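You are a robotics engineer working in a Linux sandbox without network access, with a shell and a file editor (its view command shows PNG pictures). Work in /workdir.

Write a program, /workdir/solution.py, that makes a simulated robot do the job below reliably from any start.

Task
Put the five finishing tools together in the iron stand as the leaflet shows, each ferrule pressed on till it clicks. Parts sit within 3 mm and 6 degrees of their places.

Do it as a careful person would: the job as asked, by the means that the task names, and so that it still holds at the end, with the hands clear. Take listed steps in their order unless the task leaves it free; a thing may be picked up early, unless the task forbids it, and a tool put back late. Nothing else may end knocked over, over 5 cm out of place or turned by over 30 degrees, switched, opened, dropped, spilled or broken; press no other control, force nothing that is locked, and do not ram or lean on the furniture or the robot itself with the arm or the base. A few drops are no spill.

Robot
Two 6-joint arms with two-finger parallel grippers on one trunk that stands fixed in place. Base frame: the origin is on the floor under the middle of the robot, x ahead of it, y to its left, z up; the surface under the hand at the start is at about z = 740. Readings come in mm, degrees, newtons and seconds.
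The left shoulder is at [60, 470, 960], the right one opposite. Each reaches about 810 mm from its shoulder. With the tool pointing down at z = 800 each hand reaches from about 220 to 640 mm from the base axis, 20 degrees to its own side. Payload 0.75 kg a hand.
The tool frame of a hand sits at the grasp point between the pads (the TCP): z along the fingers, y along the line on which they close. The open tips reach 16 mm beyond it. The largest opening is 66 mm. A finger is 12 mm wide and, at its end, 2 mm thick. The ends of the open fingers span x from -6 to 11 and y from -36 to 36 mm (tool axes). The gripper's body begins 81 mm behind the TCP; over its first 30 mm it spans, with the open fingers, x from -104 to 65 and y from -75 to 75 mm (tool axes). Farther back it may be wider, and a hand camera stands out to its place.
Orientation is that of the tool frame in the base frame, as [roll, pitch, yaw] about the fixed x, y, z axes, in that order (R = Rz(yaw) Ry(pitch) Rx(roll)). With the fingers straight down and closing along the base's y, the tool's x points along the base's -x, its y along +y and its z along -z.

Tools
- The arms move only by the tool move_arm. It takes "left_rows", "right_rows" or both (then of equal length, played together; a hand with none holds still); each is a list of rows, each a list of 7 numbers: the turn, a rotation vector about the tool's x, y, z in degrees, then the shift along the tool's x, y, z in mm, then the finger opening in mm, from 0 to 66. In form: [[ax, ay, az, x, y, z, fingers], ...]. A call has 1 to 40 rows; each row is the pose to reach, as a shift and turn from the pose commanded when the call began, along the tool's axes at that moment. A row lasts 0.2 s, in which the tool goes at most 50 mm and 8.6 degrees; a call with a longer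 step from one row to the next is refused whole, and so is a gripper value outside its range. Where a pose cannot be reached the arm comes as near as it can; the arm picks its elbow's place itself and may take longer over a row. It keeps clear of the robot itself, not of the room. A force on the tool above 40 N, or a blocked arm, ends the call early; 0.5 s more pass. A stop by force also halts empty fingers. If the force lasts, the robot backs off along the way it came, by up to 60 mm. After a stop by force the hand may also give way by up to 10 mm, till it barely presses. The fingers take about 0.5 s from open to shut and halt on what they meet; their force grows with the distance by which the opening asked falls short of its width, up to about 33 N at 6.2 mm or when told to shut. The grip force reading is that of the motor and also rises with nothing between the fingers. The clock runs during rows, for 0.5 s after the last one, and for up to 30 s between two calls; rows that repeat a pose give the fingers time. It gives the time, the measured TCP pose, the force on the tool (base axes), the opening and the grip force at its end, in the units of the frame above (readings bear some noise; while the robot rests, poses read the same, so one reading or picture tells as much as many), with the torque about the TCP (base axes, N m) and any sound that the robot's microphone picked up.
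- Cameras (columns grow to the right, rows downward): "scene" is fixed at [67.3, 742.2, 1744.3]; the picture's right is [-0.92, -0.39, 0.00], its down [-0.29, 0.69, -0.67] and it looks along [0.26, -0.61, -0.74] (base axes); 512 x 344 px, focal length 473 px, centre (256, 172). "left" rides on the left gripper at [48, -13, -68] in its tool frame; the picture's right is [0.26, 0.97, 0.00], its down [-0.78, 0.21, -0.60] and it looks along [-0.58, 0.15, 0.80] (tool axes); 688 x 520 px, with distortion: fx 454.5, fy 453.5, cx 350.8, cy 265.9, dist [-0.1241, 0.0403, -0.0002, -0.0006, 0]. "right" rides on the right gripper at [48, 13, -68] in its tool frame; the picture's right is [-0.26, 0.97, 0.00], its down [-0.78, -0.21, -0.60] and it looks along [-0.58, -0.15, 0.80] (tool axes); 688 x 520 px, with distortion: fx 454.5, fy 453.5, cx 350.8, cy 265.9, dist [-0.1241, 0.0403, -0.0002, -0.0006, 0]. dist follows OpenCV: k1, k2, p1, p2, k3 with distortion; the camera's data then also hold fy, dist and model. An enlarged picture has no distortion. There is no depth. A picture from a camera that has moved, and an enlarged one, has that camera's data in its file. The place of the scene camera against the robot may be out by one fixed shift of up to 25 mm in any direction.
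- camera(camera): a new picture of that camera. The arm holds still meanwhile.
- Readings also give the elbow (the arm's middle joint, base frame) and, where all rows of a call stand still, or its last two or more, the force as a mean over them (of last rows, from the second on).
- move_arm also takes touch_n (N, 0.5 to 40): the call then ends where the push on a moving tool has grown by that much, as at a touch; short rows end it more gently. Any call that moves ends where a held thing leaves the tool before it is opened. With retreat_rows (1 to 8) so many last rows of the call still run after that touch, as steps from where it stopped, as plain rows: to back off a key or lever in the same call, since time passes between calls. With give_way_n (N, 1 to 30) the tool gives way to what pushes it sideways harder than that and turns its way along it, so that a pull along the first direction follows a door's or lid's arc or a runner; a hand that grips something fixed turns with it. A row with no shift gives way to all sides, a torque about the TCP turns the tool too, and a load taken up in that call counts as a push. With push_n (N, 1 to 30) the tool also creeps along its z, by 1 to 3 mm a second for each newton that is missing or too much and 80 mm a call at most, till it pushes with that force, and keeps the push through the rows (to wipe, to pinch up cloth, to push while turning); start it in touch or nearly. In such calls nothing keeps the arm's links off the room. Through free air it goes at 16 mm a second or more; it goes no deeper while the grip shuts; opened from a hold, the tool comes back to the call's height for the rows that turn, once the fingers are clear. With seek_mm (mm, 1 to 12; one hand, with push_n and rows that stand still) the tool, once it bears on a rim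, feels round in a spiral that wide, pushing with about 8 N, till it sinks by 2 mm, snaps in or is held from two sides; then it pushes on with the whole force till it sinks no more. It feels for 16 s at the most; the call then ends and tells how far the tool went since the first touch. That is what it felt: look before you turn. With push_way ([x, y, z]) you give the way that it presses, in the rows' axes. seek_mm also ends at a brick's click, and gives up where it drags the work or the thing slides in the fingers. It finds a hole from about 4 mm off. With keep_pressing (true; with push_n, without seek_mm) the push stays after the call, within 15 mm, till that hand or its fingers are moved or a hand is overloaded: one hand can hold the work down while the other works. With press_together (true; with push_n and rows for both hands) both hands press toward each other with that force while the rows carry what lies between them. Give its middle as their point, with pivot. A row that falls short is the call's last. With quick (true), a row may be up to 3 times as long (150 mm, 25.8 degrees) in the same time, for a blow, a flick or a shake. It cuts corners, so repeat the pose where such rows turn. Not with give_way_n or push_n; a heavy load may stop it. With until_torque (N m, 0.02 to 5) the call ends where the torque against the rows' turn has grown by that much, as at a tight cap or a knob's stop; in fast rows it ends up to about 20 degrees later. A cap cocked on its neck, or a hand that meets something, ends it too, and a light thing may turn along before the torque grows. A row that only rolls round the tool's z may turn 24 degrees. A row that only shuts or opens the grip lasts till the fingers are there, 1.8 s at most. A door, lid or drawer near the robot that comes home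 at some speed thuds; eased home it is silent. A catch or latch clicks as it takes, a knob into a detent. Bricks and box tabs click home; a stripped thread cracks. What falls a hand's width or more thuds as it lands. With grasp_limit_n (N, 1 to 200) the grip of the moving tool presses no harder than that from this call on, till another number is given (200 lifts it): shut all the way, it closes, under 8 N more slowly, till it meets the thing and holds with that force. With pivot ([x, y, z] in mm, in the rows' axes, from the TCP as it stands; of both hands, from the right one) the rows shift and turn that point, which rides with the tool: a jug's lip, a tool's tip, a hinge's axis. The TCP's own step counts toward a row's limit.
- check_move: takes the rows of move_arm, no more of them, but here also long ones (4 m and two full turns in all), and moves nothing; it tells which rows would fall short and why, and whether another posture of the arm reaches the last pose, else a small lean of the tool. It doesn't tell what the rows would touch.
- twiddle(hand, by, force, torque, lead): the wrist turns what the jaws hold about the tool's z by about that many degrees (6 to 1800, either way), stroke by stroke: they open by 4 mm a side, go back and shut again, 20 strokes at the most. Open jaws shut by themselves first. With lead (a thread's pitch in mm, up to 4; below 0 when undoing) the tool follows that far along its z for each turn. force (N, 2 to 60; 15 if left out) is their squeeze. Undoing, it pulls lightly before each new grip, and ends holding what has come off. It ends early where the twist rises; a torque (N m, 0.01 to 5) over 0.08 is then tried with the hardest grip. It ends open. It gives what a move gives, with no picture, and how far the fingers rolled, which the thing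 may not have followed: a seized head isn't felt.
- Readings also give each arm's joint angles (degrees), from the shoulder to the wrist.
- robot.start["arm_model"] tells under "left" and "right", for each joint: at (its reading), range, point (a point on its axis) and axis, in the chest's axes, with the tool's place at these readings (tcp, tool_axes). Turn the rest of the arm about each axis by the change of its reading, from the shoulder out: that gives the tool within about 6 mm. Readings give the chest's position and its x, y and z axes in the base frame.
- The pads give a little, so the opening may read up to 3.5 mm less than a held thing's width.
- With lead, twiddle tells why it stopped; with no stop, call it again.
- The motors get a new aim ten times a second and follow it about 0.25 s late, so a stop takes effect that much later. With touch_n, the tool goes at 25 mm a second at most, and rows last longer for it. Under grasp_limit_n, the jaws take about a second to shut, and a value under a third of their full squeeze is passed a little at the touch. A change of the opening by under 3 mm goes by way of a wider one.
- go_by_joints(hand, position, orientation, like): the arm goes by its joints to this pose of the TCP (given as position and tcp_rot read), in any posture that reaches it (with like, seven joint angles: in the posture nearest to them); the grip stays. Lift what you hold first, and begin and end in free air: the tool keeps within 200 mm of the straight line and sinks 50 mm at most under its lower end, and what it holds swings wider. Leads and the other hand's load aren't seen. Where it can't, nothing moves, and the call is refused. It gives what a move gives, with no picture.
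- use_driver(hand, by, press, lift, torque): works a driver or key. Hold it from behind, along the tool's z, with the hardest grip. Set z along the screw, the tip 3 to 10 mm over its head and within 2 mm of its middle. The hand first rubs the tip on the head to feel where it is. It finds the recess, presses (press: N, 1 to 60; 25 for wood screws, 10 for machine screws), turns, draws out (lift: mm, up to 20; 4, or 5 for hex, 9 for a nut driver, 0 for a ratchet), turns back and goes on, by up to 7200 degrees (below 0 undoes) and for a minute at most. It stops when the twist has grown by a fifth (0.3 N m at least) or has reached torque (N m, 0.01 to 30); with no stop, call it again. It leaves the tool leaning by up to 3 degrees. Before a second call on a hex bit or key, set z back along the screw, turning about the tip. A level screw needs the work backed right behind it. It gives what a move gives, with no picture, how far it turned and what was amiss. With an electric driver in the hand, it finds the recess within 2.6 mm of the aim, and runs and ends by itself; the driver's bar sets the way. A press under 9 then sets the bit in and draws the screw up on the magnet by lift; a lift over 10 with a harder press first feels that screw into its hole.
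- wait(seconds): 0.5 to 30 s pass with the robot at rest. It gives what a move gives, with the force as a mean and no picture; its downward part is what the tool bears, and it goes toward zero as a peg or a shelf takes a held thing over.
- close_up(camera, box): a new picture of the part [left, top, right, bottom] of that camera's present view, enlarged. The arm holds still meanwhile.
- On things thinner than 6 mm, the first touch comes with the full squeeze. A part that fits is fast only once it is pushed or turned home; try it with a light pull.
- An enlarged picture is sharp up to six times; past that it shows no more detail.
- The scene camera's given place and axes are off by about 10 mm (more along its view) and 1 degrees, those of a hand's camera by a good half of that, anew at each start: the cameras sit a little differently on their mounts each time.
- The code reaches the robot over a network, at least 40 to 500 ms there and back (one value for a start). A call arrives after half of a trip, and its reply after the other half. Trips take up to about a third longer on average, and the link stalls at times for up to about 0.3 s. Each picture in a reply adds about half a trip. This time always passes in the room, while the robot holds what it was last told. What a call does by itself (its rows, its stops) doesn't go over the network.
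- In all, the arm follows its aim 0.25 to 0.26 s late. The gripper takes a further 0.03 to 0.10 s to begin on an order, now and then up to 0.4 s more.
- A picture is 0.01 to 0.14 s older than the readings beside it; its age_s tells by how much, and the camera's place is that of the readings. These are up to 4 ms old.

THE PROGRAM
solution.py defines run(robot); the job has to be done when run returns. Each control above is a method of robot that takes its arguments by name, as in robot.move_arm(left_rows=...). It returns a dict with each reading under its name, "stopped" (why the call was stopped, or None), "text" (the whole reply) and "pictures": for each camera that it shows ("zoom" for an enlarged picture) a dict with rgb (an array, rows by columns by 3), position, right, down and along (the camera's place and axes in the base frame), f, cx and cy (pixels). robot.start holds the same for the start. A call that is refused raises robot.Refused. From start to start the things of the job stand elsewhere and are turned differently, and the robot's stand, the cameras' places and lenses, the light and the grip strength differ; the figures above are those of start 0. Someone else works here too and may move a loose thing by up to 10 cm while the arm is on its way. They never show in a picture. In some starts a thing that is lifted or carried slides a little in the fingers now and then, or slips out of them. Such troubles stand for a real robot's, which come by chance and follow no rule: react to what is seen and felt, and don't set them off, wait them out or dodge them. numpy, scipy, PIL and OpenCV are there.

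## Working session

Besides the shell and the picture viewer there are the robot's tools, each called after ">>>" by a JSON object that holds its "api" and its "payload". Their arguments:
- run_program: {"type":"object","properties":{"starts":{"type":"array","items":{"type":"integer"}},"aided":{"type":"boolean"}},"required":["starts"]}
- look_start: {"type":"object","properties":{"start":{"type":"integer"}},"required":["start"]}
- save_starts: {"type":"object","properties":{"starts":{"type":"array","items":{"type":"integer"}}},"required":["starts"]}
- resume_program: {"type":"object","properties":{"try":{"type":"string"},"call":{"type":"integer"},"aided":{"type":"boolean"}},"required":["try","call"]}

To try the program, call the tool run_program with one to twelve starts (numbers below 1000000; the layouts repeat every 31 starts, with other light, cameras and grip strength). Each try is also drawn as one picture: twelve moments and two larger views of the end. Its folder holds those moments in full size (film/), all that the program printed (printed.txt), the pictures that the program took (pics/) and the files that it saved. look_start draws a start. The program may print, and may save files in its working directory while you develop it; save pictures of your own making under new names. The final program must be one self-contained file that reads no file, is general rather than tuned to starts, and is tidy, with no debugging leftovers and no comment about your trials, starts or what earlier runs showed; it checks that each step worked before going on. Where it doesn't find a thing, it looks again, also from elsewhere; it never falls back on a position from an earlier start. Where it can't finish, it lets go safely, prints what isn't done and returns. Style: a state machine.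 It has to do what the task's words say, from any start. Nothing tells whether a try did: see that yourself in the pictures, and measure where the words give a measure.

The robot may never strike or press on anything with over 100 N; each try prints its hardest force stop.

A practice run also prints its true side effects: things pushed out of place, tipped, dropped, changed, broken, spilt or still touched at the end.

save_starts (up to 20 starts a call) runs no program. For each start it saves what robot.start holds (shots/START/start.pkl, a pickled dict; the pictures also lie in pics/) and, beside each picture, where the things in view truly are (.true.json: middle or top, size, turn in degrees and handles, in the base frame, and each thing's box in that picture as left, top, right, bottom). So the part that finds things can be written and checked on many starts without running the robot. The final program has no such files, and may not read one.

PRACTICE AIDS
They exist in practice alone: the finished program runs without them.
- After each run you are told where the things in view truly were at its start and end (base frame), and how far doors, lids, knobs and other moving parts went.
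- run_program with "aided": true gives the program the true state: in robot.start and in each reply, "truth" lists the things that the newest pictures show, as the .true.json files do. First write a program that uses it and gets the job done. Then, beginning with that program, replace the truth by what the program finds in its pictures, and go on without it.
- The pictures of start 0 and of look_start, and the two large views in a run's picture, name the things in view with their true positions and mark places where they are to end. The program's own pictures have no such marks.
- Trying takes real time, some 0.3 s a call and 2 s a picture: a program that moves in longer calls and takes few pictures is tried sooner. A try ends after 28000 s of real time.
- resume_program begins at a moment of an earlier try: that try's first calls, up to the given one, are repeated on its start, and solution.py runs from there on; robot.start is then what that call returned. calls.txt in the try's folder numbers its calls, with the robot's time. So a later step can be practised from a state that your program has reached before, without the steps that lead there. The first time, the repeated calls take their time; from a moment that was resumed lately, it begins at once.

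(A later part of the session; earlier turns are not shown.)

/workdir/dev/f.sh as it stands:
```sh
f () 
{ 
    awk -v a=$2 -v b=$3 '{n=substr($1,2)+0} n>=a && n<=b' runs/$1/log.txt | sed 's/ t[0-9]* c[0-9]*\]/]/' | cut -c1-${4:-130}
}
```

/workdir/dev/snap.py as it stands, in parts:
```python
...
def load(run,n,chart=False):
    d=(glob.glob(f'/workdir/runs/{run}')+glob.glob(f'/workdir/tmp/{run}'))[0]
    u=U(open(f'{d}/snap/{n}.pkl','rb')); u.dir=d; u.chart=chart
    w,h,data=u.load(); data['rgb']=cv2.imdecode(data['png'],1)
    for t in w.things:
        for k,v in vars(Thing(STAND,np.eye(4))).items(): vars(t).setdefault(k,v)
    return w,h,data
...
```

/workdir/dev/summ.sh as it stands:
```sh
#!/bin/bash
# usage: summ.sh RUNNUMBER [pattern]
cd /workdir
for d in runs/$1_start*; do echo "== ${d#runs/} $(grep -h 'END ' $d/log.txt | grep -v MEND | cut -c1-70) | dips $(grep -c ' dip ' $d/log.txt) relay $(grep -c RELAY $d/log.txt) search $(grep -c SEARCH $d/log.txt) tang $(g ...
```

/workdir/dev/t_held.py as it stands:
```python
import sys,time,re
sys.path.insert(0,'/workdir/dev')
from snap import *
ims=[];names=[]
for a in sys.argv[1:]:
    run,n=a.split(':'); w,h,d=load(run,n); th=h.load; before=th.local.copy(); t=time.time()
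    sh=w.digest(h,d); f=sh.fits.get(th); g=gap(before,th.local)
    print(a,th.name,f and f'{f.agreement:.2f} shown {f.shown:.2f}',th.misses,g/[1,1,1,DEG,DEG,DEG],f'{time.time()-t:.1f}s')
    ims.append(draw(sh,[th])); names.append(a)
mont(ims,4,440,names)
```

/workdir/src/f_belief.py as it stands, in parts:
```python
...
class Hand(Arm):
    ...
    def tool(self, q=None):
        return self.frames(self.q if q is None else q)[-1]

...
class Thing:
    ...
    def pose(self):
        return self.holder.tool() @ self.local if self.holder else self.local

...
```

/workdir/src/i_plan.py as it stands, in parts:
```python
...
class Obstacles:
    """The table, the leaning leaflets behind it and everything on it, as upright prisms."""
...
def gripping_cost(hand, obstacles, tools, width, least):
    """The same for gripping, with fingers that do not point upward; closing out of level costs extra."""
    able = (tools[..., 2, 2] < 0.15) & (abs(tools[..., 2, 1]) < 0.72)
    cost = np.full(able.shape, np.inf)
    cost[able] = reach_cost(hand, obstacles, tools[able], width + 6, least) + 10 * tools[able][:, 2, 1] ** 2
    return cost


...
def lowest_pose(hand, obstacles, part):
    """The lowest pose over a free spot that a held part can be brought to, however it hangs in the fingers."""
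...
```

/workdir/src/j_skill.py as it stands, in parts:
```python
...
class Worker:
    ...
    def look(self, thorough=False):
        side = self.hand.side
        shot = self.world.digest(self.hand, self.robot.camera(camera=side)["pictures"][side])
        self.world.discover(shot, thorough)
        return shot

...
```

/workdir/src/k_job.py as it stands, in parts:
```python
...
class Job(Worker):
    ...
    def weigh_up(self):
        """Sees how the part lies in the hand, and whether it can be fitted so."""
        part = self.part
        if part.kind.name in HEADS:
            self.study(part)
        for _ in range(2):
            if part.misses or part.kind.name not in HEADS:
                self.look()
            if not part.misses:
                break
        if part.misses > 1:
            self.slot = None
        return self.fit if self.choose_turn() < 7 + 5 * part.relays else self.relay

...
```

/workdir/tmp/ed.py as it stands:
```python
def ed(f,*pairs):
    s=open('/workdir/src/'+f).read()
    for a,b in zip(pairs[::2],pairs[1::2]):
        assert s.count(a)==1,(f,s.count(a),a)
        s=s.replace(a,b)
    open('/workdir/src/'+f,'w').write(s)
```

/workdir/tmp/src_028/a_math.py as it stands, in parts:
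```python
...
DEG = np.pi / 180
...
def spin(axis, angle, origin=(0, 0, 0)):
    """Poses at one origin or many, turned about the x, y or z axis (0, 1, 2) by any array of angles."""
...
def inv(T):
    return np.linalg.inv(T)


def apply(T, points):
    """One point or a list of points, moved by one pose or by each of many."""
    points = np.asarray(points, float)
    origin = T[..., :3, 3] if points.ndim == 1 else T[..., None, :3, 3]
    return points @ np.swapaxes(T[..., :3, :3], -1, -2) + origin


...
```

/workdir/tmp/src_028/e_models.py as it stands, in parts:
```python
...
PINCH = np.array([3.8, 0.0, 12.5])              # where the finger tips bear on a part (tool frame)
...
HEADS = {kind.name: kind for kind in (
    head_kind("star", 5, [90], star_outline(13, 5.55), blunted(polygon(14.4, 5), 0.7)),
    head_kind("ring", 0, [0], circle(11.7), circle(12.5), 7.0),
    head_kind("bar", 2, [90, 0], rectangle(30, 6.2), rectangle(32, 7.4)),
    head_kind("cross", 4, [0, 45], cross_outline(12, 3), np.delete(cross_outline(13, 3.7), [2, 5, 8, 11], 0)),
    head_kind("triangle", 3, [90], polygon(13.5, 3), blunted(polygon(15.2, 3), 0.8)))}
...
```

```bash
cd /workdir; cat > tmp/e1.py <<'EOF'
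import sys; sys.path.insert(0,'tmp')
from ed import ed
ed('k_job.py',
'''        for _ in range(2):
            if part.misses or part.kind.name not in HEADS:
                self.look()
            if not part.misses:
                break
        if part.misses > 1:
            self.slot = None
''','''        if part.kind.name not in HEADS or part.misses:
            self.look()
        if part.misses > 1 and part.relays < 3:
            self.slot = None
''')
EOF
python tmp/e1.py; python build.py dev; awk 'length>120 {print FILENAME": "FNR}' src/*.py; cat dev/mocks.sh; OMP_NUM_THREADS=1 python dev/t_held.py 026_start37:159 026_start94:57; cat > tmp/t_low.py <<'EOF'
import sys,time
sys.path.insert(0,'/workdir/dev')
from snap import *
for a in ['026_start37:159','026_start94:57','027_start111:29','027_start111:40']:
    run,n=a.split(':'); w,h,d=load(run,n,True); th=h.load
    if not th: continue
    ob=Obstacles([t for t in w.things if not t.holder],w.chart); base=th.local
    for ang in (0,50,100,-100):
        th.local=spin(1,ang*DEG,PINCH)@pose(None,-PINCH)@base; t=time.time()
        T=lowest_pose(h,ob,th); tool=T@inv(th.local)
        print(a,th.name,ang,apply(T,th.kind.shape.middle),'axis z',T[2,2].round(2),'lowest',apply(T,th.kind.shape.corners)[:,2].min().round(1),gripping_cost(h,ob,tool[None],h.width,1.0),f'{time.time()-t:.2f}')
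EOF
OMP_NUM_THREADS=1 python tmp/t_low.py
```

```text
#!/bin/bash
# usage: mocks.sh L1 L2 ... (two at a time)
cd /workdir; export OMP_NUM_THREADS=1
printf "%s\n" "$@" | xargs -P2 -I{} sh -c 'timeout 900 python dev/mock.py {} > tmp/m{}.txt 2>&1'
for k in "$@"; do echo "== $k: $(grep -c touch tmp/m$k.txt) touches; $(grep -v touch tmp/m$k.txt | cut -c1-400)"; grep -h "MISHAP\|CRASH\|END \|Error\|RELAY\|SEARCH\|CAPPED" tmp/mock$k/log.txt | grep -v MEND | cut -c1-110 | head -14; done
026_start37:159 triangle 0.70 shown 0.84 0 [-0.01 -0.35  0.05 -7.81  0.03  4.39] 0.9s
026_start94:57 bar 0.59 shown 0.94 0 [  1.11   2.23   0.06   9.39  -2.69 -20.76] 0.9s
026_start37:159 triangle 0 [ 352.41   79.03  750.95] axis z 0.05 lowest 740.0 [ 0.14] 0.27
026_start37:159 triangle 50 [ 436.21   79.23  756.52] axis z 0.36 lowest 742.3 [ 0.33] 0.28
026_start37:159 triangle 100 [ 424.63   88.18  747.47] axis z 0.23 lowest 741.1 [ 0.18] 0.26
026_start37:159 triangle -100 [ 434.61   79.10  759.64] axis z -0.36 lowest 740.2 [ 2.28] 0.26
026_start94:57 bar 0 [ 258.90   34.93  750.66] axis z 0.22 lowest 740.6 [ 0.39] 0.13
026_start94:57 bar 50 [ 257.40  114.58  755.86] axis z 0.49 lowest 741.8 [ 0.29] 0.14
026_start94:57 bar 100 [ 289.61 -199.08  750.54] axis z 0.2 lowest 740.0 [ 0.02] 0.13
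026_start94:57 bar -100 [ 256.71  117.09  754.45] axis z 0.01 lowest 740.0 [ 0.27] 0.13
027_start111:29 triangle 0 [ 255.43  109.27  751.07] axis z 0.06 lowest 739.6 [ 0.33] 0.22
027_start111:29 triangle 50 [256.13  -5.10 759.20] axis z -0.32 lowest 740.0 [ 0.65] 0.23
027_start111:29 triangle 100 [ 257.78 -106.86  752.33] axis z -0.06 lowest 740.0 [ 0.70] 0.22
027_start111:29 triangle -100 [ 259.68 -137.62  757.23] axis z 0.4 lowest 742.1 [ 1.28] 0.21
027_start111:40 yellow handle 0 [ 257.35   67.17  770.75] axis z 0.47 lowest 739.6 [ 0.44] 0.21
027_start111:40 yellow handle 50 [ 253.88 -156.21  752.92] axis z -0.03 lowest 740.9 [ 0.16] 0.18
027_start111:40 yellow handle 100 [ 416.77   98.57  751.78] axis z 0.0 lowest 740.0 [ 0.02] 0.17
027_start111:40 yellow handle -100 [254.18 -26.10 751.79] axis z -0.0 lowest 740.0 [ 0.00] 0.22
```

```bash
cd /workdir; timeout 570 dev/mocks.sh 3 9
```

```text
== 3: 8 touches; 3 calls 848 red[-100, 0, 10] star[-100, 0, 80] yellow[-50, 0, 10] ring[-50, 0, 80] green[0, 0, 10] bar[0, 0, 80] blue[50, 0, 10] cross[50, 0, 80] white[100, 0, 10] triangle[100, 0, 80] ferrule[100, 0, 87] ferrule[0, 0, 87] ferrule[-50, 0, 87] ferrule[-100, 0, 87] ferrule[50, 0, 87]
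[45 t45 c24] SEARCH ["the red tool's ferrule", "the yellow tool's ferrule", "the green tool's ferrule", "the b
[83 t83 c42] SEARCH ["the red tool's ferrule", "the yellow tool's ferrule", "the green tool's ferrule", "the b
[525 t525 c103] MISHAP fit the part does not go in
[691 t691 c132] RELAY 
[848 t848 c163] END real 3 min, rss 245 MB
== 9: 0 touches; 9 calls 982 red[-100, 0, 10] star[-100, 0, 80] yellow[-50, 0, 10] ring[-50, 0, 80] green[0, 0, 10] bar[0, 0, 80] blue[50, 0, 10] cross[50, 0, 80] white[100, 0, 10] triangle[100, 0, 80] ferrule[100, 0, 87] ferrule[0, 0, 87] ferrule[-50, 0, 87] ferrule[50, 0, 87] ferrule[-100, 0, 87]
[57 t57 c27] RELAY 
[85 t85 c34] RELAY 
[460 t460 c90] MISHAP grip the part is not to be seen
[468 t468 c92] MISHAP grip the part is not to be seen
[472 t472 c93] SEARCH ["the blue tool's ferrule", "the white tool's ferrule"]
[783 t783 c142] MISHAP grip the part is not to be seen
[835 t835 c153] MISHAP grip the part has moved
[982 t982 c179] END real 3 min, rss 281 MB
```

>>> {"api": "run_program", "payload": {"starts": [124,125,126,127,128,129,130,131,132,133,134,135]}}

```text
start 124: the program ran to its end; ended at 1219 s after 691 calls; force stops 0; side effects: none; picture: runs/029_start124/film.png
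truly, at the start (base frame, mm): iron tool stand middle [510.0, 30.0, 757.0], turned -90.0 degrees; red handle middle [580.0, 164.0, 785.0], turned -111.0 degrees; star head middle [327.0, -52.0, 749.0], turned -35.0 degrees; yellow handle middle [334.0, -1.0, 785.0], turned -89.0 degrees; ring head middle [419.0, 197.0, 748.0], turned 107.0 degrees; green handle middle [312.0, 218.0, 785.0], turned -180.0 degrees; bar head middle [287.0, -138.0, 746.0], turned 52.0 degrees; blue handle middle [572.0, 49.0, 785.0], turned 55.0 degrees; cross head middle [377.0, 131.0, 748.0], turned -113.0 degrees; white handle middle [420.0, 28.0, 785.0], turned 95.0 degrees; triangle head middle [342.0, -215.0, 750.0], turned 169.0 degrees; ferrule middle [398.0, 68.0, 747.0], turned 90.0 degrees; ferrule middle [570.0, 117.0, 747.0], turned -118.0 degrees; ferrule middle [547.0, 274.0, 747.0], turned 27.0 degrees; ferrule middle [369.0, 219.0, 747.0], turned -4.0 degrees; ferrule middle [415.0, -51.0, 747.0], turned -62.0 degrees
truly, at the end (base frame, mm): iron tool stand middle [510.0, 30.0, 757.0], turned -90.0 degrees; red handle middle [510.0, 130.0, 795.0], turned -119.0 degrees; star head middle [509.0, 129.0, 845.0], turned 126.0 degrees; yellow handle middle [510.0, 80.0, 795.0], turned -89.0 degrees; ring head middle [510.0, 80.0, 845.0], turned 138.0 degrees; green handle middle [510.0, 30.0, 795.0], turned -60.0 degrees; bar head middle [510.0, 29.0, 845.0], turned 92.0 degrees; blue handle middle [510.0, -20.0, 795.0], turned 136.0 degrees; cross head middle [510.0, -20.0, 845.0], turned 89.0 degrees; white handle middle [510.0, -70.0, 795.0], turned 78.0 degrees; triangle head middle [508.0, -73.0, 845.0], turned 149.0 degrees; ferrule middle [510.0, 130.0,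 833.0], turned 27.0 degrees; ferrule middle [510.0, 80.0, 833.0], turned -169.0 degrees; ferrule middle [510.0, -70.0, 833.0], turned 73.0 degrees; ferrule middle [510.0, 30.0, 833.0], turned 119.0 degrees; ferrule middle [510.0, -20.0, 833.0], turned -69.0 degrees

start 125: the program ran to its end; ended at 1539 s after 813 calls; force stops 0; side effects: none; picture: runs/029_start125/film.png
truly, at the start (base frame, mm): iron tool stand middle [511.0, 54.0, 757.0], turned 91.0 degrees; red handle middle [453.0, 27.0, 785.0], turned 44.0 degrees; star head middle [410.0, -41.0, 749.0], turned -110.0 degrees; yellow handle middle [479.0, 271.0, 785.0], turned -82.0 degrees; ring head middle [575.0, -49.0, 748.0], turned 138.0 degrees; green handle middle [444.0, 128.0, 785.0], turned 112.0 degrees; bar head middle [573.0, -136.0, 762.0], turned 45.0 degrees; blue handle middle [581.0, 272.0, 785.0], turned 86.0 degrees; cross head middle [338.0, 108.0, 748.0], turned 30.0 degrees; white handle middle [358.0, 30.0, 785.0], turned 171.0 degrees; triangle head middle [563.0, -212.0, 750.0], turned 93.0 degrees; ferrule middle [313.0, -19.0, 747.0], turned -166.0 degrees; ferrule middle [395.0, -92.0, 747.0], turned 161.0 degrees; ferrule middle [631.0, -238.0, 747.0], turned 18.0 degrees; ferrule middle [574.0, 113.0, 747.0], turned -169.0 degrees; ferrule middle [360.0, -229.0, 747.0], turned 90.0 degrees
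truly, at the end (base frame, mm): iron tool stand middle [511.0, 54.0, 757.0], turned 91.0 degrees; red handle middle [512.0, -46.0, 795.0], turned 39.0 degrees; star head middle [511.0, -47.0, 845.0], turned 93.0 degrees; yellow handle middle [512.0, 4.0, 795.0], turned -67.0 degrees; ring head middle [512.0, 4.0, 845.0], turned 60.0 degrees; green handle middle [511.0, 54.0, 795.0], turned 113.0 degrees; bar head middle [511.0, 54.0, 845.0], turned 90.0 degrees; blue handle middle [510.0, 104.0, 795.0], turned 68.0 degrees; cross head middle [511.0, 104.0, 845.0], turned 91.0 degrees; white handle middle [510.0, 154.0, 795.0], turned 173.0 degrees; triangle head middle [507.0, 154.0, 845.0], turned 91.0 degrees; ferrule middle [512.0, 4.0, 833.0], turned -92.0 degrees; ferrule middle [510.0, 154.0, 833.0], turned -144.0 degrees; ferrule middle [512.0, -46.0, 833.0], turned 85.0 degrees; ferrule middle [510.0, 104.0, 833.0], turned -180.0 degrees; ferrule middle [511.0, 54.0, 833.0], turned -104.0 degrees
truly, parts that move: brown mailer left inner wall turns from 90 (shut) to 0 (open) degrees: -0 at the start, -0 to -0 on the way, -0 at the end

start 126: the program ran to its end; ended at 1450 s after 872 calls; force stops 0; side effects: none; picture: runs/029_start126/film.png
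truly, at the start (base frame, mm): iron tool stand middle [514.0, 38.0, 757.0], turned -91.0 degrees; red handle middle [449.0, 114.0, 785.0], turned -64.0 degrees; star head middle [606.0, -228.0, 749.0], turned -5.0 degrees; yellow handle middle [578.0, 224.0, 785.0], turned -41.0 degrees; ring head middle [257.0, -13.0, 748.0], turned 12.0 degrees; green handle middle [448.0, 230.0, 785.0], turned -108.0 degrees; bar head middle [569.0, -128.0, 746.0], turned -97.0 degrees; blue handle middle [429.0, 168.0, 785.0], turned -84.0 degrees; cross head middle [376.0, -31.0, 748.0], turned 176.0 degrees; white handle middle [415.0, 65.0, 785.0], turned 73.0 degrees; triangle head middle [509.0, -228.0, 750.0], turned 61.0 degrees; ferrule middle [339.0, 53.0, 747.0], turned -171.0 degrees; ferrule middle [580.0, 107.0, 747.0], turned -154.0 degrees; ferrule middle [377.0, 286.0, 747.0], turned -133.0 degrees; ferrule middle [358.0, -267.0, 747.0], turned -116.0 degrees; ferrule middle [375.0, 118.0, 747.0], turned -133.0 degrees
truly, at the end (base frame, mm): iron tool stand middle [514.0, 38.0, 757.0], turned -91.0 degrees; red handle middle [516.0, 138.0, 795.0], turned -65.0 degrees; star head middle [515.0, 138.0, 845.0], turned 125.0 degrees; yellow handle middle [515.0, 88.0, 795.0], turned -136.0 degrees; ring head middle [515.0, 88.0, 845.0], turned 123.0 degrees; green handle middle [514.0, 38.0, 795.0], turned -135.0 degrees; bar head middle [514.0, 38.0, 845.0], turned 89.0 degrees; blue handle middle [513.0, -11.0, 795.0], turned 49.0 degrees; cross head middle [513.0, -12.0, 845.0], turned 91.0 degrees; white handle middle [511.0, -62.0, 795.0], turned 48.0 degrees; triangle head middle [509.0, -65.0, 845.0], turned 147.0 degrees; ferrule middle [513.0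, -11.0, 833.0], turned 134.0 degrees; ferrule middle [515.0, 88.0, 833.0], turned -164.0 degrees; ferrule middle [514.0, 38.0, 833.0], turned 63.0 degrees; ferrule middle [511.0, -62.0, 833.0], turned 140.0 degrees; ferrule middle [516.0, 138.0, 833.0], turned -81.0 degrees

start 127: the program ran to its end; ended at 995 s after 635 calls; force stops 0; side effects: none; picture: runs/029_start127/film.png
truly, at the start (base frame, mm): iron tool stand middle [475.0, 122.0, 757.0], turned 92.0 degrees; red handle middle [436.0, 353.0, 785.0], turned -81.0 degrees; star head middle [423.0, -137.0, 749.0], turned -5.0 degrees; yellow handle middle [409.0, 25.0, 785.0], turned -157.0 degrees; green handle middle [532.0, 279.0, 785.0], turned -105.0 degrees; bar head middle [527.0, -142.0, 746.0], turned 127.0 degrees; blue handle middle [580.0, 175.0, 785.0], turned 152.0 degrees; cross head middle [382.0, 157.0, 748.0], turned 12.0 degrees; white handle middle [570.0, 60.0, 785.0], turned 60.0 degrees; triangle head middle [321.0, -53.0, 750.0], turned 125.0 degrees; ferrule middle [578.0, 382.0, 747.0], turned -177.0 degrees; ferrule middle [311.0, 234.0, 747.0], turned 173.0 degrees; ferrule middle [357.0, 76.0, 747.0], turned 40.0 degrees; ferrule middle [590.0, 125.0, 747.0], turned 45.0 degrees; ferrule middle [348.0, 248.0, 747.0], turned 74.0 degrees; head block middle [500.0, -70.0, 754.0], turned -90.0 degrees
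truly, at the end (base frame, mm): iron tool stand middle [475.0, 122.0, 757.0], turned 92.0 degrees; red handle middle [479.0, 22.0, 795.0], turned -102.0 degrees; star head middle [478.0, 22.0, 845.0], turned 92.0 degrees; yellow handle middle [477.0, 72.0, 795.0], turned -156.0 degrees; ring head middle [477.0, 71.0, 845.0], turned 108.0 degrees; green handle middle [475.0, 122.0, 795.0], turned -127.0 degrees; bar head middle [475.0, 122.0, 845.0], turned 94.0 degrees; blue handle middle [472.0, 172.0, 795.0], turned 149.0 degrees; cross head middle [472.0, 172.0, 845.0], turned 3.0 degrees; white handle middle [470.0, 222.0, 795.0], turned 13.0 degrees; triangle head middle [472.0, 224.0, 845.0], turned -28.0 degrees; ferrule middle [479.0, 22.0, 833.0], turned -168.0 degrees; ferrule middle [475.0, 122.0, 833.0], turned -130.0 degrees; ferrule middle [470.0, 221.0, 833.0], turned -67.0 degrees; ferrule middle [477.0, 72.0, 833.0], turned 42.0 degrees; ferrule middle [472.0, 172.0, 833.0], turned 107.0 degrees
truly, parts that move: brown mailer left inner wall turns from 90 (shut) to 0 (open) degrees: -0 at the start, -0 to -0 on the way, -0 at the end

start 128: the program ran to its end; ended at 1246 s after 838 calls; force stops 0; side effects: none; picture: runs/029_start128/film.png
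truly, at the start (base frame, mm): iron tool stand middle [511.0, 122.0, 757.0], turned -88.0 degrees; red handle middle [324.0, 344.0, 785.0], turned 10.0 degrees; star head middle [405.0, 101.0, 749.0], turned 75.0 degrees; yellow handle middle [554.0, 415.0, 785.0], turned -49.0 degrees; ring head middle [535.0, -26.0, 748.0], turned 12.0 degrees; green handle middle [446.0, 250.0, 785.0], turned 79.0 degrees; bar head middle [409.0, -153.0, 746.0], turned -178.0 degrees; blue handle middle [385.0, 347.0, 785.0], turned 134.0 degrees; cross head middle [405.0, 167.0, 748.0], turned 85.0 degrees; white handle middle [643.0, 383.0, 785.0], turned -12.0 degrees; triangle head middle [333.0, -118.0, 750.0], turned 162.0 degrees; ferrule middle [509.0, 314.0, 747.0], turned -82.0 degrees; ferrule middle [271.0, -19.0, 747.0], turned -64.0 degrees; ferrule middle [584.0, 116.0, 747.0], turned 96.0 degrees; ferrule middle [315.0, 152.0, 747.0], turned 84.0 degrees; head block middle [478.0, -72.0, 754.0], turned -89.0 degrees
truly, at the end (base frame, mm): iron tool stand middle [512.0, 122.0, 757.0], turned -88.0 degrees; red handle middle [508.0, 222.0, 795.0], turned 112.0 degrees; star head middle [508.0, 223.0, 845.0], turned -15.0 degrees; yellow handle middle [510.0, 173.0, 795.0], turned -81.0 degrees; ring head middle [510.0, 172.0, 845.0], turned -178.0 degrees; green handle middle [511.0, 123.0, 795.0], turned 59.0 degrees; bar head middle [511.0, 123.0, 845.0], turned 93.0 degrees; blue handle middle [514.0, 72.0, 795.0], turned 104.0 degrees; cross head middle [514.0, 72.0, 845.0], turned 92.0 degrees; white handle middle [516.0, 22.0, 795.0], turned -9.0 degrees; triangle head middle [514.0, 20.0, 845.0], turned 150.0 degrees; ferrule middle [511.0, 123.0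, 833.0], turned -99.0 degrees; ferrule middle [516.0, 22.0, 833.0], turned 10.0 degrees; ferrule middle [510.0, 173.0, 833.0], turned 31.0 degrees; ferrule middle [514.0, 72.0, 833.0], turned -21.0 degrees; ferrule middle [508.0, 222.0, 833.0], turned -48.0 degrees
truly, parts that move: brown mailer left inner wall turns from 90 (shut) to 0 (open) degrees: -0 at the start, -0 to -0 on the way, -0 at the end; brown mailer left wall top turns from 90 (shut) to 0 (open) degrees: -0 at the start, -0 to -0 on the way, -0 at the end; brown mailer left back ear turns from 90 (shut) to 0 (open) degrees: 0 at the start, 0 to 0 on the way, 0 at the end

start 129: the program ran to its end; ended at 1348 s after 682 calls; force stops 0; side effects: none; picture: runs/029_start129/film.png
truly, at the start (base frame, mm): iron tool stand middle [492.0, 26.0, 757.0], turned 96.0 degrees; red handle middle [548.0, 265.0, 785.0], turned -135.0 degrees; star head middle [323.0, -197.0, 749.0], turned 152.0 degrees; yellow handle middle [493.0, 185.0, 785.0], turned -120.0 degrees; ring head middle [353.0, -259.0, 748.0], turned 85.0 degrees; green handle middle [278.0, 45.0, 785.0], turned 107.0 degrees; bar head middle [379.0, -21.0, 746.0], turned -42.0 degrees; blue handle middle [413.0, 248.0, 785.0], turned 37.0 degrees; cross head middle [410.0, -97.0, 748.0], turned -17.0 degrees; white handle middle [420.0, 97.0, 785.0], turned 98.0 degrees; triangle head middle [555.0, -111.0, 750.0], turned -164.0 degrees; ferrule middle [579.0, 87.0, 747.0], turned 15.0 degrees; ferrule middle [629.0, 328.0, 747.0], turned -50.0 degrees; ferrule middle [427.0, 140.0, 747.0], turned 168.0 degrees; ferrule middle [321.0, -29.0, 747.0], turned -123.0 degrees; ferrule middle [338.0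, 81.0, 747.0], turned -29.0 degrees
truly, at the end (base frame, mm): iron tool stand middle [492.0, 26.0, 757.0], turned 96.0 degrees; red handle middle [504.0, -74.0, 795.0], turned -56.0 degrees; star head middle [503.0, -75.0, 845.0], turned 168.0 degrees; yellow handle middle [498.0, -24.0, 795.0], turned -1.0 degrees; ring head middle [498.0, -24.0, 845.0], turned 80.0 degrees; green handle middle [492.0, 26.0, 795.0], turned 124.0 degrees; bar head middle [493.0, 26.0, 845.0], turned 95.0 degrees; blue handle middle [487.0, 76.0, 795.0], turned 5.0 degrees; cross head middle [487.0, 76.0, 845.0], turned 97.0 degrees; white handle middle [481.0, 125.0, 795.0], turned 98.0 degrees; triangle head middle [482.0, 128.0, 845.0], turned -23.0 degrees; ferrule middle [498.0, -24.0, 833.0], turned 20.0 degrees; ferrule middle [492.0, 26.0, 833.0], turned -81.0 degrees; ferrule middle [481.0, 125.0, 833.0], turned -85.0 degrees; ferrule middle [487.0, 76.0, 833.0], turned -28.0 degrees; banded wax cake middle [445.0, -460.0, 748.0], turned -94.0 degrees

start 130: the program ran to its end; ended at 1403 s after 776 calls; force stops 0; side effects: none; picture: runs/029_start130/film.png
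truly, at the start (base frame, mm): iron tool stand middle [560.0, 180.0, 757.0], turned -90.0 degrees; red handle middle [539.0, 375.0, 785.0], turned 41.0 degrees; star head middle [617.0, -65.0, 749.0], turned -88.0 degrees; yellow handle middle [457.0, 211.0, 785.0], turned 30.0 degrees; ring head middle [478.0, -86.0, 748.0], turned -93.0 degrees; green handle middle [599.0, 399.0, 785.0], turned -17.0 degrees; bar head middle [372.0, -88.0, 746.0], turned -166.0 degrees; blue handle middle [632.0, 181.0, 785.0], turned 174.0 degrees; cross head middle [587.0, 26.0, 748.0], turned 35.0 degrees; white handle middle [632.0, 134.0, 785.0], turned -174.0 degrees; triangle head middle [413.0, 303.0, 750.0], turned 83.0 degrees; ferrule middle [634.0, 350.0, 747.0], turned 31.0 degrees; ferrule middle [382.0, 169.0, 747.0], turned 30.0 degrees; ferrule middle [501.0, 68.0, 747.0], turned -88.0 degrees; ferrule middle [496.0, 137.0, 747.0], turned -126.0 degrees; ferrule middle [619.0, -142.0, 747.0], turned -41.0 degrees
truly, at the end (base frame, mm): iron tool stand middle [560.0, 180.0, 757.0], turned -90.0 degrees; red handle middle [560.0, 280.0, 795.0], turned 43.0 degrees; star head middle [560.0, 281.0, 845.0], turned -18.0 degrees; yellow handle middle [560.0, 230.0, 795.0], turned 57.0 degrees; ring head middle [560.0, 229.0, 845.0], turned -6.0 degrees; green handle middle [560.0, 180.0, 795.0], turned -108.0 degrees; bar head middle [560.0, 180.0, 845.0], turned 90.0 degrees; blue handle middle [560.0, 130.0, 795.0], turned -124.0 degrees; cross head middle [561.0, 130.0, 845.0], turned 0.0 degrees; white handle middle [560.0, 80.0, 795.0], turned -95.0 degrees; triangle head middle [558.0, 78.0, 845.0], turned 149.0 degrees; ferrule middle [560.0, 180.0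, 833.0], turned 66.0 degrees; ferrule middle [560.0, 130.0, 833.0], turned -120.0 degrees; ferrule middle [560.0, 280.0, 833.0], turned 167.0 degrees; ferrule middle [560.0, 229.0, 833.0], turned -109.0 degrees; ferrule middle [560.0, 80.0, 833.0], turned 17.0 degrees

start 131: the program ran to its end; ended at 1770 s after 763 calls; force stops 0; side effects: none; picture: runs/029_start131/film.png
truly, at the start (base frame, mm): iron tool stand middle [510.0, 30.0, 757.0], turned -90.0 degrees; red handle middle [573.0, 51.0, 785.0], turned 13.0 degrees; star head middle [437.0, -13.0, 749.0], turned -32.0 degrees; yellow handle middle [423.0, 55.0, 785.0], turned -66.0 degrees; ring head middle [281.0, 75.0, 748.0], turned -143.0 degrees; green handle middle [422.0, 264.0, 785.0], turned 164.0 degrees; bar head middle [293.0, -132.0, 750.0], turned -171.0 degrees; blue handle middle [454.0, 135.0, 785.0], turned -172.0 degrees; cross head middle [353.0, -56.0, 748.0], turned -81.0 degrees; white handle middle [318.0, 236.0, 785.0], turned 111.0 degrees; triangle head middle [519.0, -242.0, 750.0], turned -48.0 degrees; ferrule middle [534.0, 245.0, 747.0], turned -146.0 degrees; ferrule middle [297.0, -164.0, 747.0], turned 108.0 degrees; ferrule middle [558.0, 188.0, 747.0], turned -151.0 degrees; ferrule middle [332.0, 90.0, 747.0], turned -115.0 degrees; ferrule middle [582.0, 143.0, 747.0], turned -82.0 degrees
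truly, at the end (base frame, mm): iron tool stand middle [510.0, 30.0, 757.0], turned -90.0 degrees; red handle middle [510.0, 130.0, 795.0], turned -47.0 degrees; star head middle [509.0, 129.0, 845.0], turned 126.0 degrees; yellow handle middle [510.0, 80.0, 795.0], turned -42.0 degrees; ring head middle [510.0, 80.0, 845.0], turned 132.0 degrees; green handle middle [510.0, 30.0, 795.0], turned 150.0 degrees; bar head middle [510.0, 30.0, 845.0], turned 74.0 degrees; blue handle middle [509.0, -20.0, 795.0], turned 126.0 degrees; cross head middle [353.0, -56.0, 748.0], turned -81.0 degrees; white handle middle [510.0, -70.0, 795.0], turned -112.0 degrees; triangle head middle [519.0, -242.0, 750.0], turned -48.0 degrees; ferrule middle [510.0, 80.0, 833.0], turned 175.0 degrees; ferrule middle [510.0, 30.0, 833.0], turned -172.0 degrees; ferrule middle [509.0, -20.0, 833.0], turned -83.0 degrees; ferrule middle [510.0, 130.0, 833.0], turned -128.0 degrees; banded wax cake middle [445.0, -460.0, 748.0], turned -94.0 degrees
truly, parts that move: brown mailer left inner wall turns from 90 (shut) to 0 (open) degrees: -0 at the start, -0 to -0 on the way, -0 at the end
Not done: the green tool's bar, the blue tool's cross, the white tool's triangle

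start 132: the program ran to its end; ended at 1568 s after 808 calls; force stops 0; side effects: none; picture: runs/029_start132/film.png
truly, at the start (base frame, mm): iron tool stand middle [487.0, -7.0, 757.0], turned -92.0 degrees; red handle middle [352.0, -44.0, 785.0], turned 115.0 degrees; star head middle [313.0, -191.0, 749.0], turned 66.0 degrees; yellow handle middle [520.0, 196.0, 785.0], turned -77.0 degrees; ring head middle [570.0, -19.0, 748.0], turned -5.0 degrees; green handle middle [607.0, 334.0, 785.0], turned 21.0 degrees; bar head middle [593.0, -229.0, 746.0], turned 62.0 degrees; blue handle middle [361.0, 12.0, 785.0], turned 83.0 degrees; cross head middle [272.0, -29.0, 748.0], turned 111.0 degrees; white handle middle [419.0, 144.0, 785.0], turned 136.0 degrees; triangle head middle [414.0, -72.0, 750.0], turned -40.0 degrees; ferrule middle [425.0, 263.0, 747.0], turned -98.0 degrees; ferrule middle [284.0, 174.0, 747.0], turned 18.0 degrees; ferrule middle [316.0, 128.0, 747.0], turned -67.0 degrees; ferrule middle [406.0, -241.0, 747.0], turned -47.0 degrees; ferrule middle [368.0, 114.0, 747.0], turned 35.0 degrees
truly, at the end (base frame, mm): iron tool stand middle [487.0, -7.0, 757.0], turned -92.0 degrees; red handle middle [490.0, 93.0, 795.0], turned 144.0 degrees; star head middle [313.0, -191.0, 749.0], turned 66.0 degrees; yellow handle middle [488.0, 43.0, 795.0], turned -47.0 degrees; ring head middle [489.0, 42.0, 845.0], turned 75.0 degrees; green handle middle [487.0, -7.0, 795.0], turned -54.0 degrees; bar head middle [487.0, -7.0, 845.0], turned 88.0 degrees; blue handle middle [485.0, -57.0, 795.0], turned 69.0 degrees; cross head middle [272.0, -29.0, 748.0], turned 111.0 degrees; white handle middle [483.0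, -107.0, 795.0], turned -132.0 degrees; triangle head middle [414.0, -72.0, 750.0], turned -40.0 degrees; ferrule middle [490.0, 93.0, 833.0], turned -172.0 degrees; ferrule middle [488.0, 43.0, 833.0], turned -85.0 degrees; ferrule middle [487.0, -7.0, 833.0], turned -50.0 degrees; ferrule middle [483.0, -107.0, 833.0], turned -48.0 degrees; ferrule middle [485.0, -57.0, 833.0], turned -27.0 degrees
Not done: the red tool's star, the blue tool's cross, the white tool's triangle

start 133: the program ran to its end; ended at 984 s after 648 calls; force stops 0; side effects: none; picture: runs/029_start133/film.png
truly, at the start (base frame, mm): iron tool stand middle [510.0, 30.0, 757.0], turned -90.0 degrees; red handle middle [560.0, 185.0, 785.0], turned -78.0 degrees; star head middle [433.0, -50.0, 749.0], turned 21.0 degrees; yellow handle middle [454.0, 212.0, 785.0], turned 75.0 degrees; ring head middle [527.0, -266.0, 748.0], turned 41.0 degrees; green handle middle [513.0, 239.0, 785.0], turned -95.0 degrees; bar head middle [414.0, 31.0, 746.0], turned -174.0 degrees; blue handle middle [413.0, 292.0, 785.0], turned -2.0 degrees; cross head middle [576.0, -23.0, 748.0], turned 136.0 degrees; white handle middle [357.0, 186.0, 785.0], turned 4.0 degrees; triangle head middle [372.0, -61.0, 750.0], turned -72.0 degrees; ferrule middle [272.0, 147.0, 747.0], turned -9.0 degrees; ferrule middle [404.0, 112.0, 747.0], turned 64.0 degrees; ferrule middle [578.0, 61.0, 747.0], turned 103.0 degrees; ferrule middle [635.0, -270.0, 747.0], turned 143.0 degrees; ferrule middle [366.0, 29.0, 747.0], turned -106.0 degrees
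truly, at the end (base frame, mm): iron tool stand middle [510.0, 30.0, 757.0], turned -90.0 degrees; red handle middle [510.0, 130.0, 795.0], turned -84.0 degrees; star head middle [510.0, 130.0, 845.0], turned -17.0 degrees; yellow handle middle [510.0, 80.0, 795.0], turned 15.0 degrees; ring head middle [510.0, 80.0, 845.0], turned 114.0 degrees; green handle middle [510.0, 30.0, 795.0], turned -150.0 degrees; bar head middle [510.0, 31.0, 845.0], turned 91.0 degrees; blue handle middle [510.0, -20.0, 795.0], turned -85.0 degrees; cross head middle [511.0, -20.0, 845.0], turned 90.0 degrees; white handle middle [510.0, -70.0, 795.0], turned 33.0 degrees; triangle head middle [508.0, -73.0, 845.0], turned 149.0 degrees; ferrule middle [510.0, 30.0, 833.0], turned 78.0 degrees; ferrule middle [510.0, 130.0, 833.0], turned 119.0 degrees; ferrule middle [510.0, 80.0, 833.0], turned 117.0 degrees; ferrule middle [510.0, -70.0, 833.0], turned 166.0 degrees; ferrule middle [510.0, -20.0, 833.0], turned -117.0 degrees

start 134: the program ran to its end; ended at 1132 s after 724 calls; force stops 0; side effects: none; picture: runs/029_start134/film.png
truly, at the start (base frame, mm): iron tool stand middle [560.0, 80.0, 757.0], turned -90.0 degrees; red handle middle [383.0, 174.0, 785.0], turned -113.0 degrees; star head middle [471.0, -45.0, 749.0], turned 95.0 degrees; yellow handle middle [629.0, 304.0, 785.0], turned -90.0 degrees; ring head middle [416.0, -40.0, 748.0], turned -157.0 degrees; green handle middle [309.0, 274.0, 785.0], turned -121.0 degrees; bar head middle [634.0, 98.0, 746.0], turned -78.0 degrees; blue handle middle [410.0, 381.0, 785.0], turned -139.0 degrees; cross head middle [503.0, -191.0, 748.0], turned 127.0 degrees; white handle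 middle [437.0, 94.0, 785.0], turned 60.0 degrees; triangle head middle [600.0, -163.0, 750.0], turned -103.0 degrees; ferrule middle [488.0, 157.0, 747.0], turned 98.0 degrees; ferrule middle [473.0, 38.0, 747.0], turned 34.0 degrees; ferrule middle [445.0, 179.0, 747.0], turned -12.0 degrees; ferrule middle [590.0, 311.0, 747.0], turned -67.0 degrees; ferrule middle [323.0, -80.0, 747.0], turned 156.0 degrees
truly, at the end (base frame, mm): iron tool stand middle [560.0, 80.0, 757.0], turned -90.0 degrees; red handle middle [560.0, 179.0, 795.0], turned -105.0 degrees; star head middle [560.0, 179.0, 845.0], turned 126.0 degrees; yellow handle middle [560.0, 129.0, 795.0], turned -167.0 degrees; ring head middle [560.0, 129.0, 845.0], turned 136.0 degrees; green handle middle [560.0, 80.0, 795.0], turned -177.0 degrees; bar head middle [561.0, 80.0, 845.0], turned 90.0 degrees; blue handle middle [560.0, 30.0, 795.0], turned 130.0 degrees; cross head middle [560.0, 29.0, 845.0], turned 89.0 degrees; white handle middle [560.0, -20.0, 795.0], turned 34.0 degrees; triangle head middle [558.0, -24.0, 845.0], turned 149.0 degrees; ferrule middle [560.0, 179.0, 833.0], turned 51.0 degrees; ferrule middle [560.0, 80.0, 833.0], turned 45.0 degrees; ferrule middle [560.0, 129.0, 833.0], turned 29.0 degrees; ferrule middle [560.0, 30.0, 833.0], turned -81.0 degrees; ferrule middle [560.0, -20.0, 833.0], turned -91.0 degrees

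start 135: the program ran to its end; ended at 1116 s after 714 calls; force stops 0; side effects: none; picture: runs/029_start135/film.png
truly, at the start (base frame, mm): iron tool stand middle [513.0, 241.0, 757.0], turned 175.0 degrees; red handle middle [601.0, 308.0, 785.0], turned 103.0 degrees; star head middle [561.0, -186.0, 749.0], turned -102.0 degrees; yellow handle middle [382.0, 163.0, 785.0], turned 112.0 degrees; ring head middle [544.0, -134.0, 748.0], turned 85.0 degrees; green handle middle [522.0, 178.0, 785.0], turned -179.0 degrees; bar head middle [395.0, -48.0, 746.0], turned 1.0 degrees; blue handle middle [379.0, 375.0, 785.0], turned -142.0 degrees; cross head middle [421.0, -161.0, 748.0], turned -169.0 degrees; white handle middle [453.0, 371.0, 785.0], turned 163.0 degrees; triangle head middle [506.0, 34.0, 750.0], turned -23.0 degrees; ferrule middle [548.0, 133.0, 747.0], turned 75.0 degrees; ferrule middle [502.0, 307.0, 747.0], turned 89.0 degrees; ferrule middle [597.0, 105.0, 747.0], turned -119.0 degrees; ferrule middle [500.0, 128.0, 747.0], turned -164.0 degrees; head block middle [550.0, -70.0, 754.0], turned -90.0 degrees
truly, at the end (base frame, mm): iron tool stand middle [513.0, 241.0, 757.0], turned 175.0 degrees; red handle middle [613.0, 232.0, 795.0], turned 95.0 degrees; star head middle [612.0, 233.0, 845.0], turned 31.0 degrees; yellow handle middle [563.0, 236.0, 795.0], turned 135.0 degrees; ring head middle [563.0, 237.0, 845.0], turned -13.0 degrees; green handle middle [513.0, 240.0, 795.0], turned -169.0 degrees; bar head middle [513.0, 240.0, 845.0], turned -3.0 degrees; blue handle middle [463.0, 245.0, 795.0], turned 63.0 degrees; cross head middle [463.0, 245.0, 845.0], turned -5.0 degrees; white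 handle middle [413.0, 250.0, 795.0], turned -1.0 degrees; triangle head middle [416.0, 251.0, 845.0], turned -64.0 degrees; ferrule middle [463.0, 245.0, 833.0], turned -19.0 degrees; ferrule middle [513.0, 240.0, 833.0], turned -110.0 degrees; ferrule middle [413.0, 250.0, 833.0], turned -26.0 degrees; ferrule middle [613.0, 232.0, 833.0], turned -131.0 degrees; brown mailer left inner wall middle [335.0, -469.0, 741.0], turned to -0.0 degrees (shut 90.0, open 0.0)
truly, parts that move: brown mailer left inner wall turns from 90 (shut) to 0 (open) degrees: -0 at the start, -0 to -0 on the way, -0 at the end; brown mailer left wall top turns from 90 (shut) to 0 (open) degrees: -0 at the start, -0 to -0 on the way, -0 at the end; brown mailer left outer wall turns from 90 (shut) to 0 (open) degrees: -0 at the start, -0 to -0 on the way, -0 at the end
```

```bash
cd /workdir; dev/summ.sh 029 "" 100 8; ls runs/029_start131
```

```text
== 029_start124 [691 t1219 c219] END real 31 min, rss 250 MB | dips 18 relay 0 search 1 tang 0
[345] MISHAP grip the part is not to be seen
== 029_start125 [813 t1539 c364] END real 40 min, rss 274 MB | dips 16 relay 4 search 2 tang 0
[157] MISHAP set_down the held part has shifted
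== 029_start126 [872 t1450 c300] END real 37 min, rss 957 MB | dips 16 relay 2 search 3 tang 1
[112] SHOVE bar[ 573.9 -123.4  746.8] right cost 18.3 [-48.0   0.0   0.0] -> [ 537.4 -108.7  746.8]
[710] MISHAP grip the part is not to be seen
[810] MEND the blue tool's cross
== 029_start127 [635 t995 c196] END real 28 min, rss 253 MB | dips 17 relay 1 search 0 tang 0
== 029_start128 [838 t1246 c273] END real 34 min, rss 950 MB | dips 19 relay 2 search 2 tang 0
[45] SHOVE ring[531.7 -27.7 747.7] right cost 18.2 [-78.0   0.0   0.0] -> [471.7 -33.8 747.7]
[664] MISHAP grip the part is not to be seen
[791] MEND the white tool's triangle
== 029_start129 [682 t1348 c215] END real 32 min, rss 274 MB | dips 16 relay 1 search 1 tang 0
[594] STOPPED stopped in row 5 (right hand): the held thing left the tool; the commanded pose is now
[596] MISHAP pick_up the move was stopped
== 029_start130 [776 t1402 c235] END real 35 min, rss 259 MB | dips 19 relay 4 search 1 tang 0
== 029_start131 [763 t1770 c598] END real 45 min, rss 299 MB | dips 13 relay 0 search 7 tang 0
[475] STOPPED stopped in row 7 (left hand): the held thing left the tool; the commanded pose is now 
[477] MISHAP pick_up the move was stopped
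[522] MISHAP grip the part is not to be seen
== 029_start132 [808 t1568 c469] END real 41 min, rss 303 MB | dips 16 relay 2 search 5 tang 0
[608] STOPPED stopped in row 4 (right hand): the held thing left the tool; the commanded pose is now
[610] MISHAP pick_up the move was stopped
== 029_start133 [648 t984 c202] END real 28 min, rss 291 MB | dips 15 relay 2 search 0 tang 0
== 029_start134 [724 t1132 c231] END real 30 min, rss 317 MB | dips 18 relay 3 search 0 tang 1
== 029_start135 [714 t1116 c219] END real 30 min, rss 258 MB | dips 16 relay 3 search 1 tang 0
[400] MISHAP grip the part is not to be seen
[489] MISHAP fit the held part has shifted
calls.txt
chart.npz
film
film.png
log.txt
nudges.txt
pics
printed.txt
snap
solution.py
```

```bash
cd /workdir; . dev/f.sh; f 029_start131 465 600 170 | head -90
```

```text
[465]  pic107 wide l whit^:0.89/0.0 tria:0.61/0.1 ring:0.74/0.7
[466]  pic108 zoom l ring:0.75/0.1
[466]   ident ring [280.8  71.1 747.9] 3 | 5.1 12.8 -1.2 6.6 3.5
[468]  pic109 wide l tria:0.60/0.1 cros:0.73/0.0 ring:0.73/0.2
[471]   steer 0.9 1 [-0.5 -0.8  0.4  0.1  0.0 -0.3]
[473]   width 11.3
[475] STOPPED stopped in row 7 (left hand): the held thing left the tool; the commanded pose is now the measured one
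[477] MISHAP pick_up the move was stopped
[477] RECOVER 
[477]   forget ring [279.8  76.3 785.1]
[483]  pic110 wide l stan:0.77/1.7 blue^:0.86/0.2 whit^:0.70/0.0 tria:0.53/0.0 ferr^:0.83/0.1
[483] CHOOSE 
[483] SEARCH ["the yellow tool's ring"]
[485]  pic111 wide l stan:0.84/0.2 cros:0.77/0.1
[485]   new ring [280.6  72.8 748.0] tilt 77
[486]  pic112 zoom l ring:0.74/0.9
[486]   ident ring [284.3  67.4 745.5] 1 | 2.5 4.4 -0.2 3.0 2.9
[486] CHOOSE 
[486] PICK ring[284.3  67.4 745.5] left cost 3.1 w13 lean 66f cant 0 slot
[488]  pic113 wide l stan:0.65/0.1 whit^:0.87/0.0 tria:0.64/0.1 cros:0.75/0.2 ring:0.71/1.5
[489]  pic114 zoom l ring:0.71/0.9
[489]   ident ring [285.3  67.1 747.1] 2 | 3.6 8.9 -1.6 4.7 3.3
[491]  pic115 wide l cros:0.75/0.0 ring:0.73/0.2
[494]   steer 0.8 1 [ 0.8 -0.4  0.3  0.4  0.3  0.1]
[496]   width 11.7
[498] WEIGH_UP 
[499]  pic116 zoom l ring*:0.70/1.8
[499]   ident ring [284.7  68.4 784.2] 3 | 3.8 13.1 -4.1 5.2 1.8
[499]   turn cost 2.1 lean 66f cant 0 pinch at [ 1.6 -0.1 28.6]
[499] FIT the yellow tool's ring
[501]  pic117 wide l star^:0.67/0.3 ring*:0.76/0.5
[505]  pic118 zoom l star^:0.62/0.1 ring*:0.68/0.4 ferr^:0.84/0.0
[506]   steer 0.9 1 [ 0.1 -0.4 -1.3 -0.1 -0.1  0.2]
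[507]   dip [-1.2  2.0 -6.4]
[507] SEAT depth 6.4
[508]   press 5.0 went 7.3 [ 0.5 -1.6 -6.3 -1.1 -0.5  0.3] F [-7.6 14.6  2.9]
[509]   press 5.0 went 6.2 [ 0.6 -1.0 -0.1 -0.7 -0.3  0.2] F [-6.1 11.1  3.3]
[510]   press 2.6 went 0.1 [-0.4  0.8  0.0 -0.2 -0.1  0.5] F [-0.3 -0.3  2.2]
[511] RELEASE depth 19.1
[516] CHECK 
[517]  pic119 wide l stan:0.78/0.1 red^:0.83/0.1 yell^:0.69/0.1 star^:0.57/0.2 ring^:0.67/0.4 ferr^:0.73/0.1 ferr^:0.79/0.1
[518]  pic120 zoom l red^:0.86/0.1 yell^:0.65/1.0 star^:0.69/0.1 ring^:0.67/0.3 ferr^:0.73/0.0 ferr^:0.85/0.1
[518]   fault the yellow tool's ring None [-0.3  0.8 -0.2] tilt 0.2
[518] CHOOSE 
[518] PICK bar[ 295.2 -138.5  751.3] left cost 3.0 w13 lean 66f cant 0 slot
[521]  pic121 wide l 
[522]  pic122 zoom l 
[522] MISHAP grip the part is not to be seen
[522] RECOVER 
[526]  pic123 wide l cros:0.54/0.0 bar:x1
[526] CHOOSE 
[526] PICK bar[ 295.2 -138.5  751.3] left cost 4.1 w13 lean 74 cant 0 slot
[528]  pic124 wide l bar:0.67/3.2
[529]  pic125 zoom l bar:0.63/0.4
[529]   ident bar [ 292.3 -139.4  748.8] 2 | 7.2 6.5 9.1 6.7 7.0
[531]  pic126 wide l bar:0.69/0.3
[533]   steer 0.7 1 [-0.6 -0.5 -0.3  0.1 -0.2 -0.3]
[535]   width 11.4
[537] WEIGH_UP 
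[538]  pic127 zoom l bar*:0.79/4.3
[538]   ident bar [ 293.1 -139.7  781.3] 2 | 7.2 6.5 9.1 6.7 7.0
[538]   turn cost 4.2 lean 68 cant 1 pinch at [ 0.0  2.3 27.6]
[538] FIT the green tool's bar
[540]  pic128 wide l bar*:0.69/0.5 ring^:0.70/0.1 ferr^:0.94/0.3
[543]  pic129 zoom l gree^:0.57/0.2 bar*:0.75/0.6 ring^:0.73/0.2 ferr^:0.89/0.2 ferr^:0.88/0.2
[545]   steer 0.8 2 [ 0.1 -0.8  1.3 -0.2 -0.2 -0.5]
[546]   dip [-0.5  1.3 -4.0]
[546] SEAT depth 4.0
[547]   press 5.0 went 5.7 [  0.2   0.1 -10.3  -0.7  -0.3  -0.2] F [-4.7  7.0  4.6]
[548]   press 5.0 went 3.3 [-0.1  1.2 -7.1 -0.3 -0.1 -0.1] F [-2.1  3.4  3.4]
[549]   press 5.0 went 4.0 [-0.5 -0.8 -3.1 -0.5 -0.0 -0.5] F [-4.3  5.6  4.8]
[550]   press 5.0 went 1.0 [-0.8  1.0 -2.1  0.1  0.2 -0.2] F [-1.2  0.6  4.7]
[551]   press 4.6 went 0.0 [-0.9  1.3 -2.0  0.1  0.4 -0.1] F [ 0.1 -0.6  5.2]
[552]   press 6.5 went -0.0 [-1.1  1.8 -2.1  0.2  0.5  0.0] F [-1.3  1.5  6.5]
[553]   press 8.6 went 1.9 [-1.0  1.7 -0.2  0.1  0.6  0.1] F [-3.6  5.4  7.3]
[554]   press 6.7 went -0.0 [-1.0  1.6 -0.2  0.1  0.6  0.0] F [-3.6  5.6  6.7]
[555] RELEASE depth 19.6
[560] CHECK 
[561]  pic130 wide l red^:0.95/0.4 yell^:0.83/0.3 whit^:0.65/0.0 bar^:0.63/5.8 star^:0.68/0.1 ring^:0.82/0.2 ferr^:0.73/0.8 ferr^:0.63/0.7 ferr^:0.68/0.4 ferr^:0.82/0.1
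[562]  pic131 zoom l blue^:0.82/1.8 yell^:0.91/0.2 bar^:0.56/0.4 ring^:0.84/0.0 ferr^:0.78/0.2 ferr^:0.66/0.3 ferr^:0.64/0.1
[562]   fault the green tool's bar out [-0.8  5.7  0.1] tilt 0.2 yaw -12.1
[562]   forget bar [514.9  27.2 845.7]
[562] CHOOSE 
[562] SEARCH ["the green tool's bar"]
[564]  pic132 wide l stan:0.83/0.1 blue^:0.64/0.6 red^:0.68/0.1 yell^:0.70/0.4 gree^:0.51/0.8 whit^:0.54/0.0 star^:0.62/0.0 ring^:0.62/0.1 ferr^:0.67/0.0 ferr^:0.60/0.4 f
[566]  pic133 wide l stan:0.55/0.1 blue^:0.68/0.1 yell^:0.64/0.7 star^:0.69/0.5 ring^:0.61/0.2 ferr^:0.82/0.0 ferr^:0.82/1.0 ferr^:0.76/0.1 ferr^:0.80/0.1
[568]  pic134 wide l stan:0.81/0.0 blue^:0.78/0.1 yell^:0.70/0.1 gree^:0.52/0.3 whit^:0.71/0.0 cros:0.79/0.2 ring^:0.64/0.0 ferr^:0.80/0.1 ferr^:0.69/0.1 ferr^:0.88/0.1 f
[570]  pic135 wide l stan:0.93/0.1 blue^:0.65/0.2 whit^:0.57/0.0 tria:0.79/0.0 ferr^:0.89/0.1 ferr^:0.92/0.0
[571]  pic136 zoom l tria:0.81/0.2
[571]   ident triangle [ 517.6 -246.8  750.3] 3 | 7.7 6.4 4.2 1.6 14.3
```

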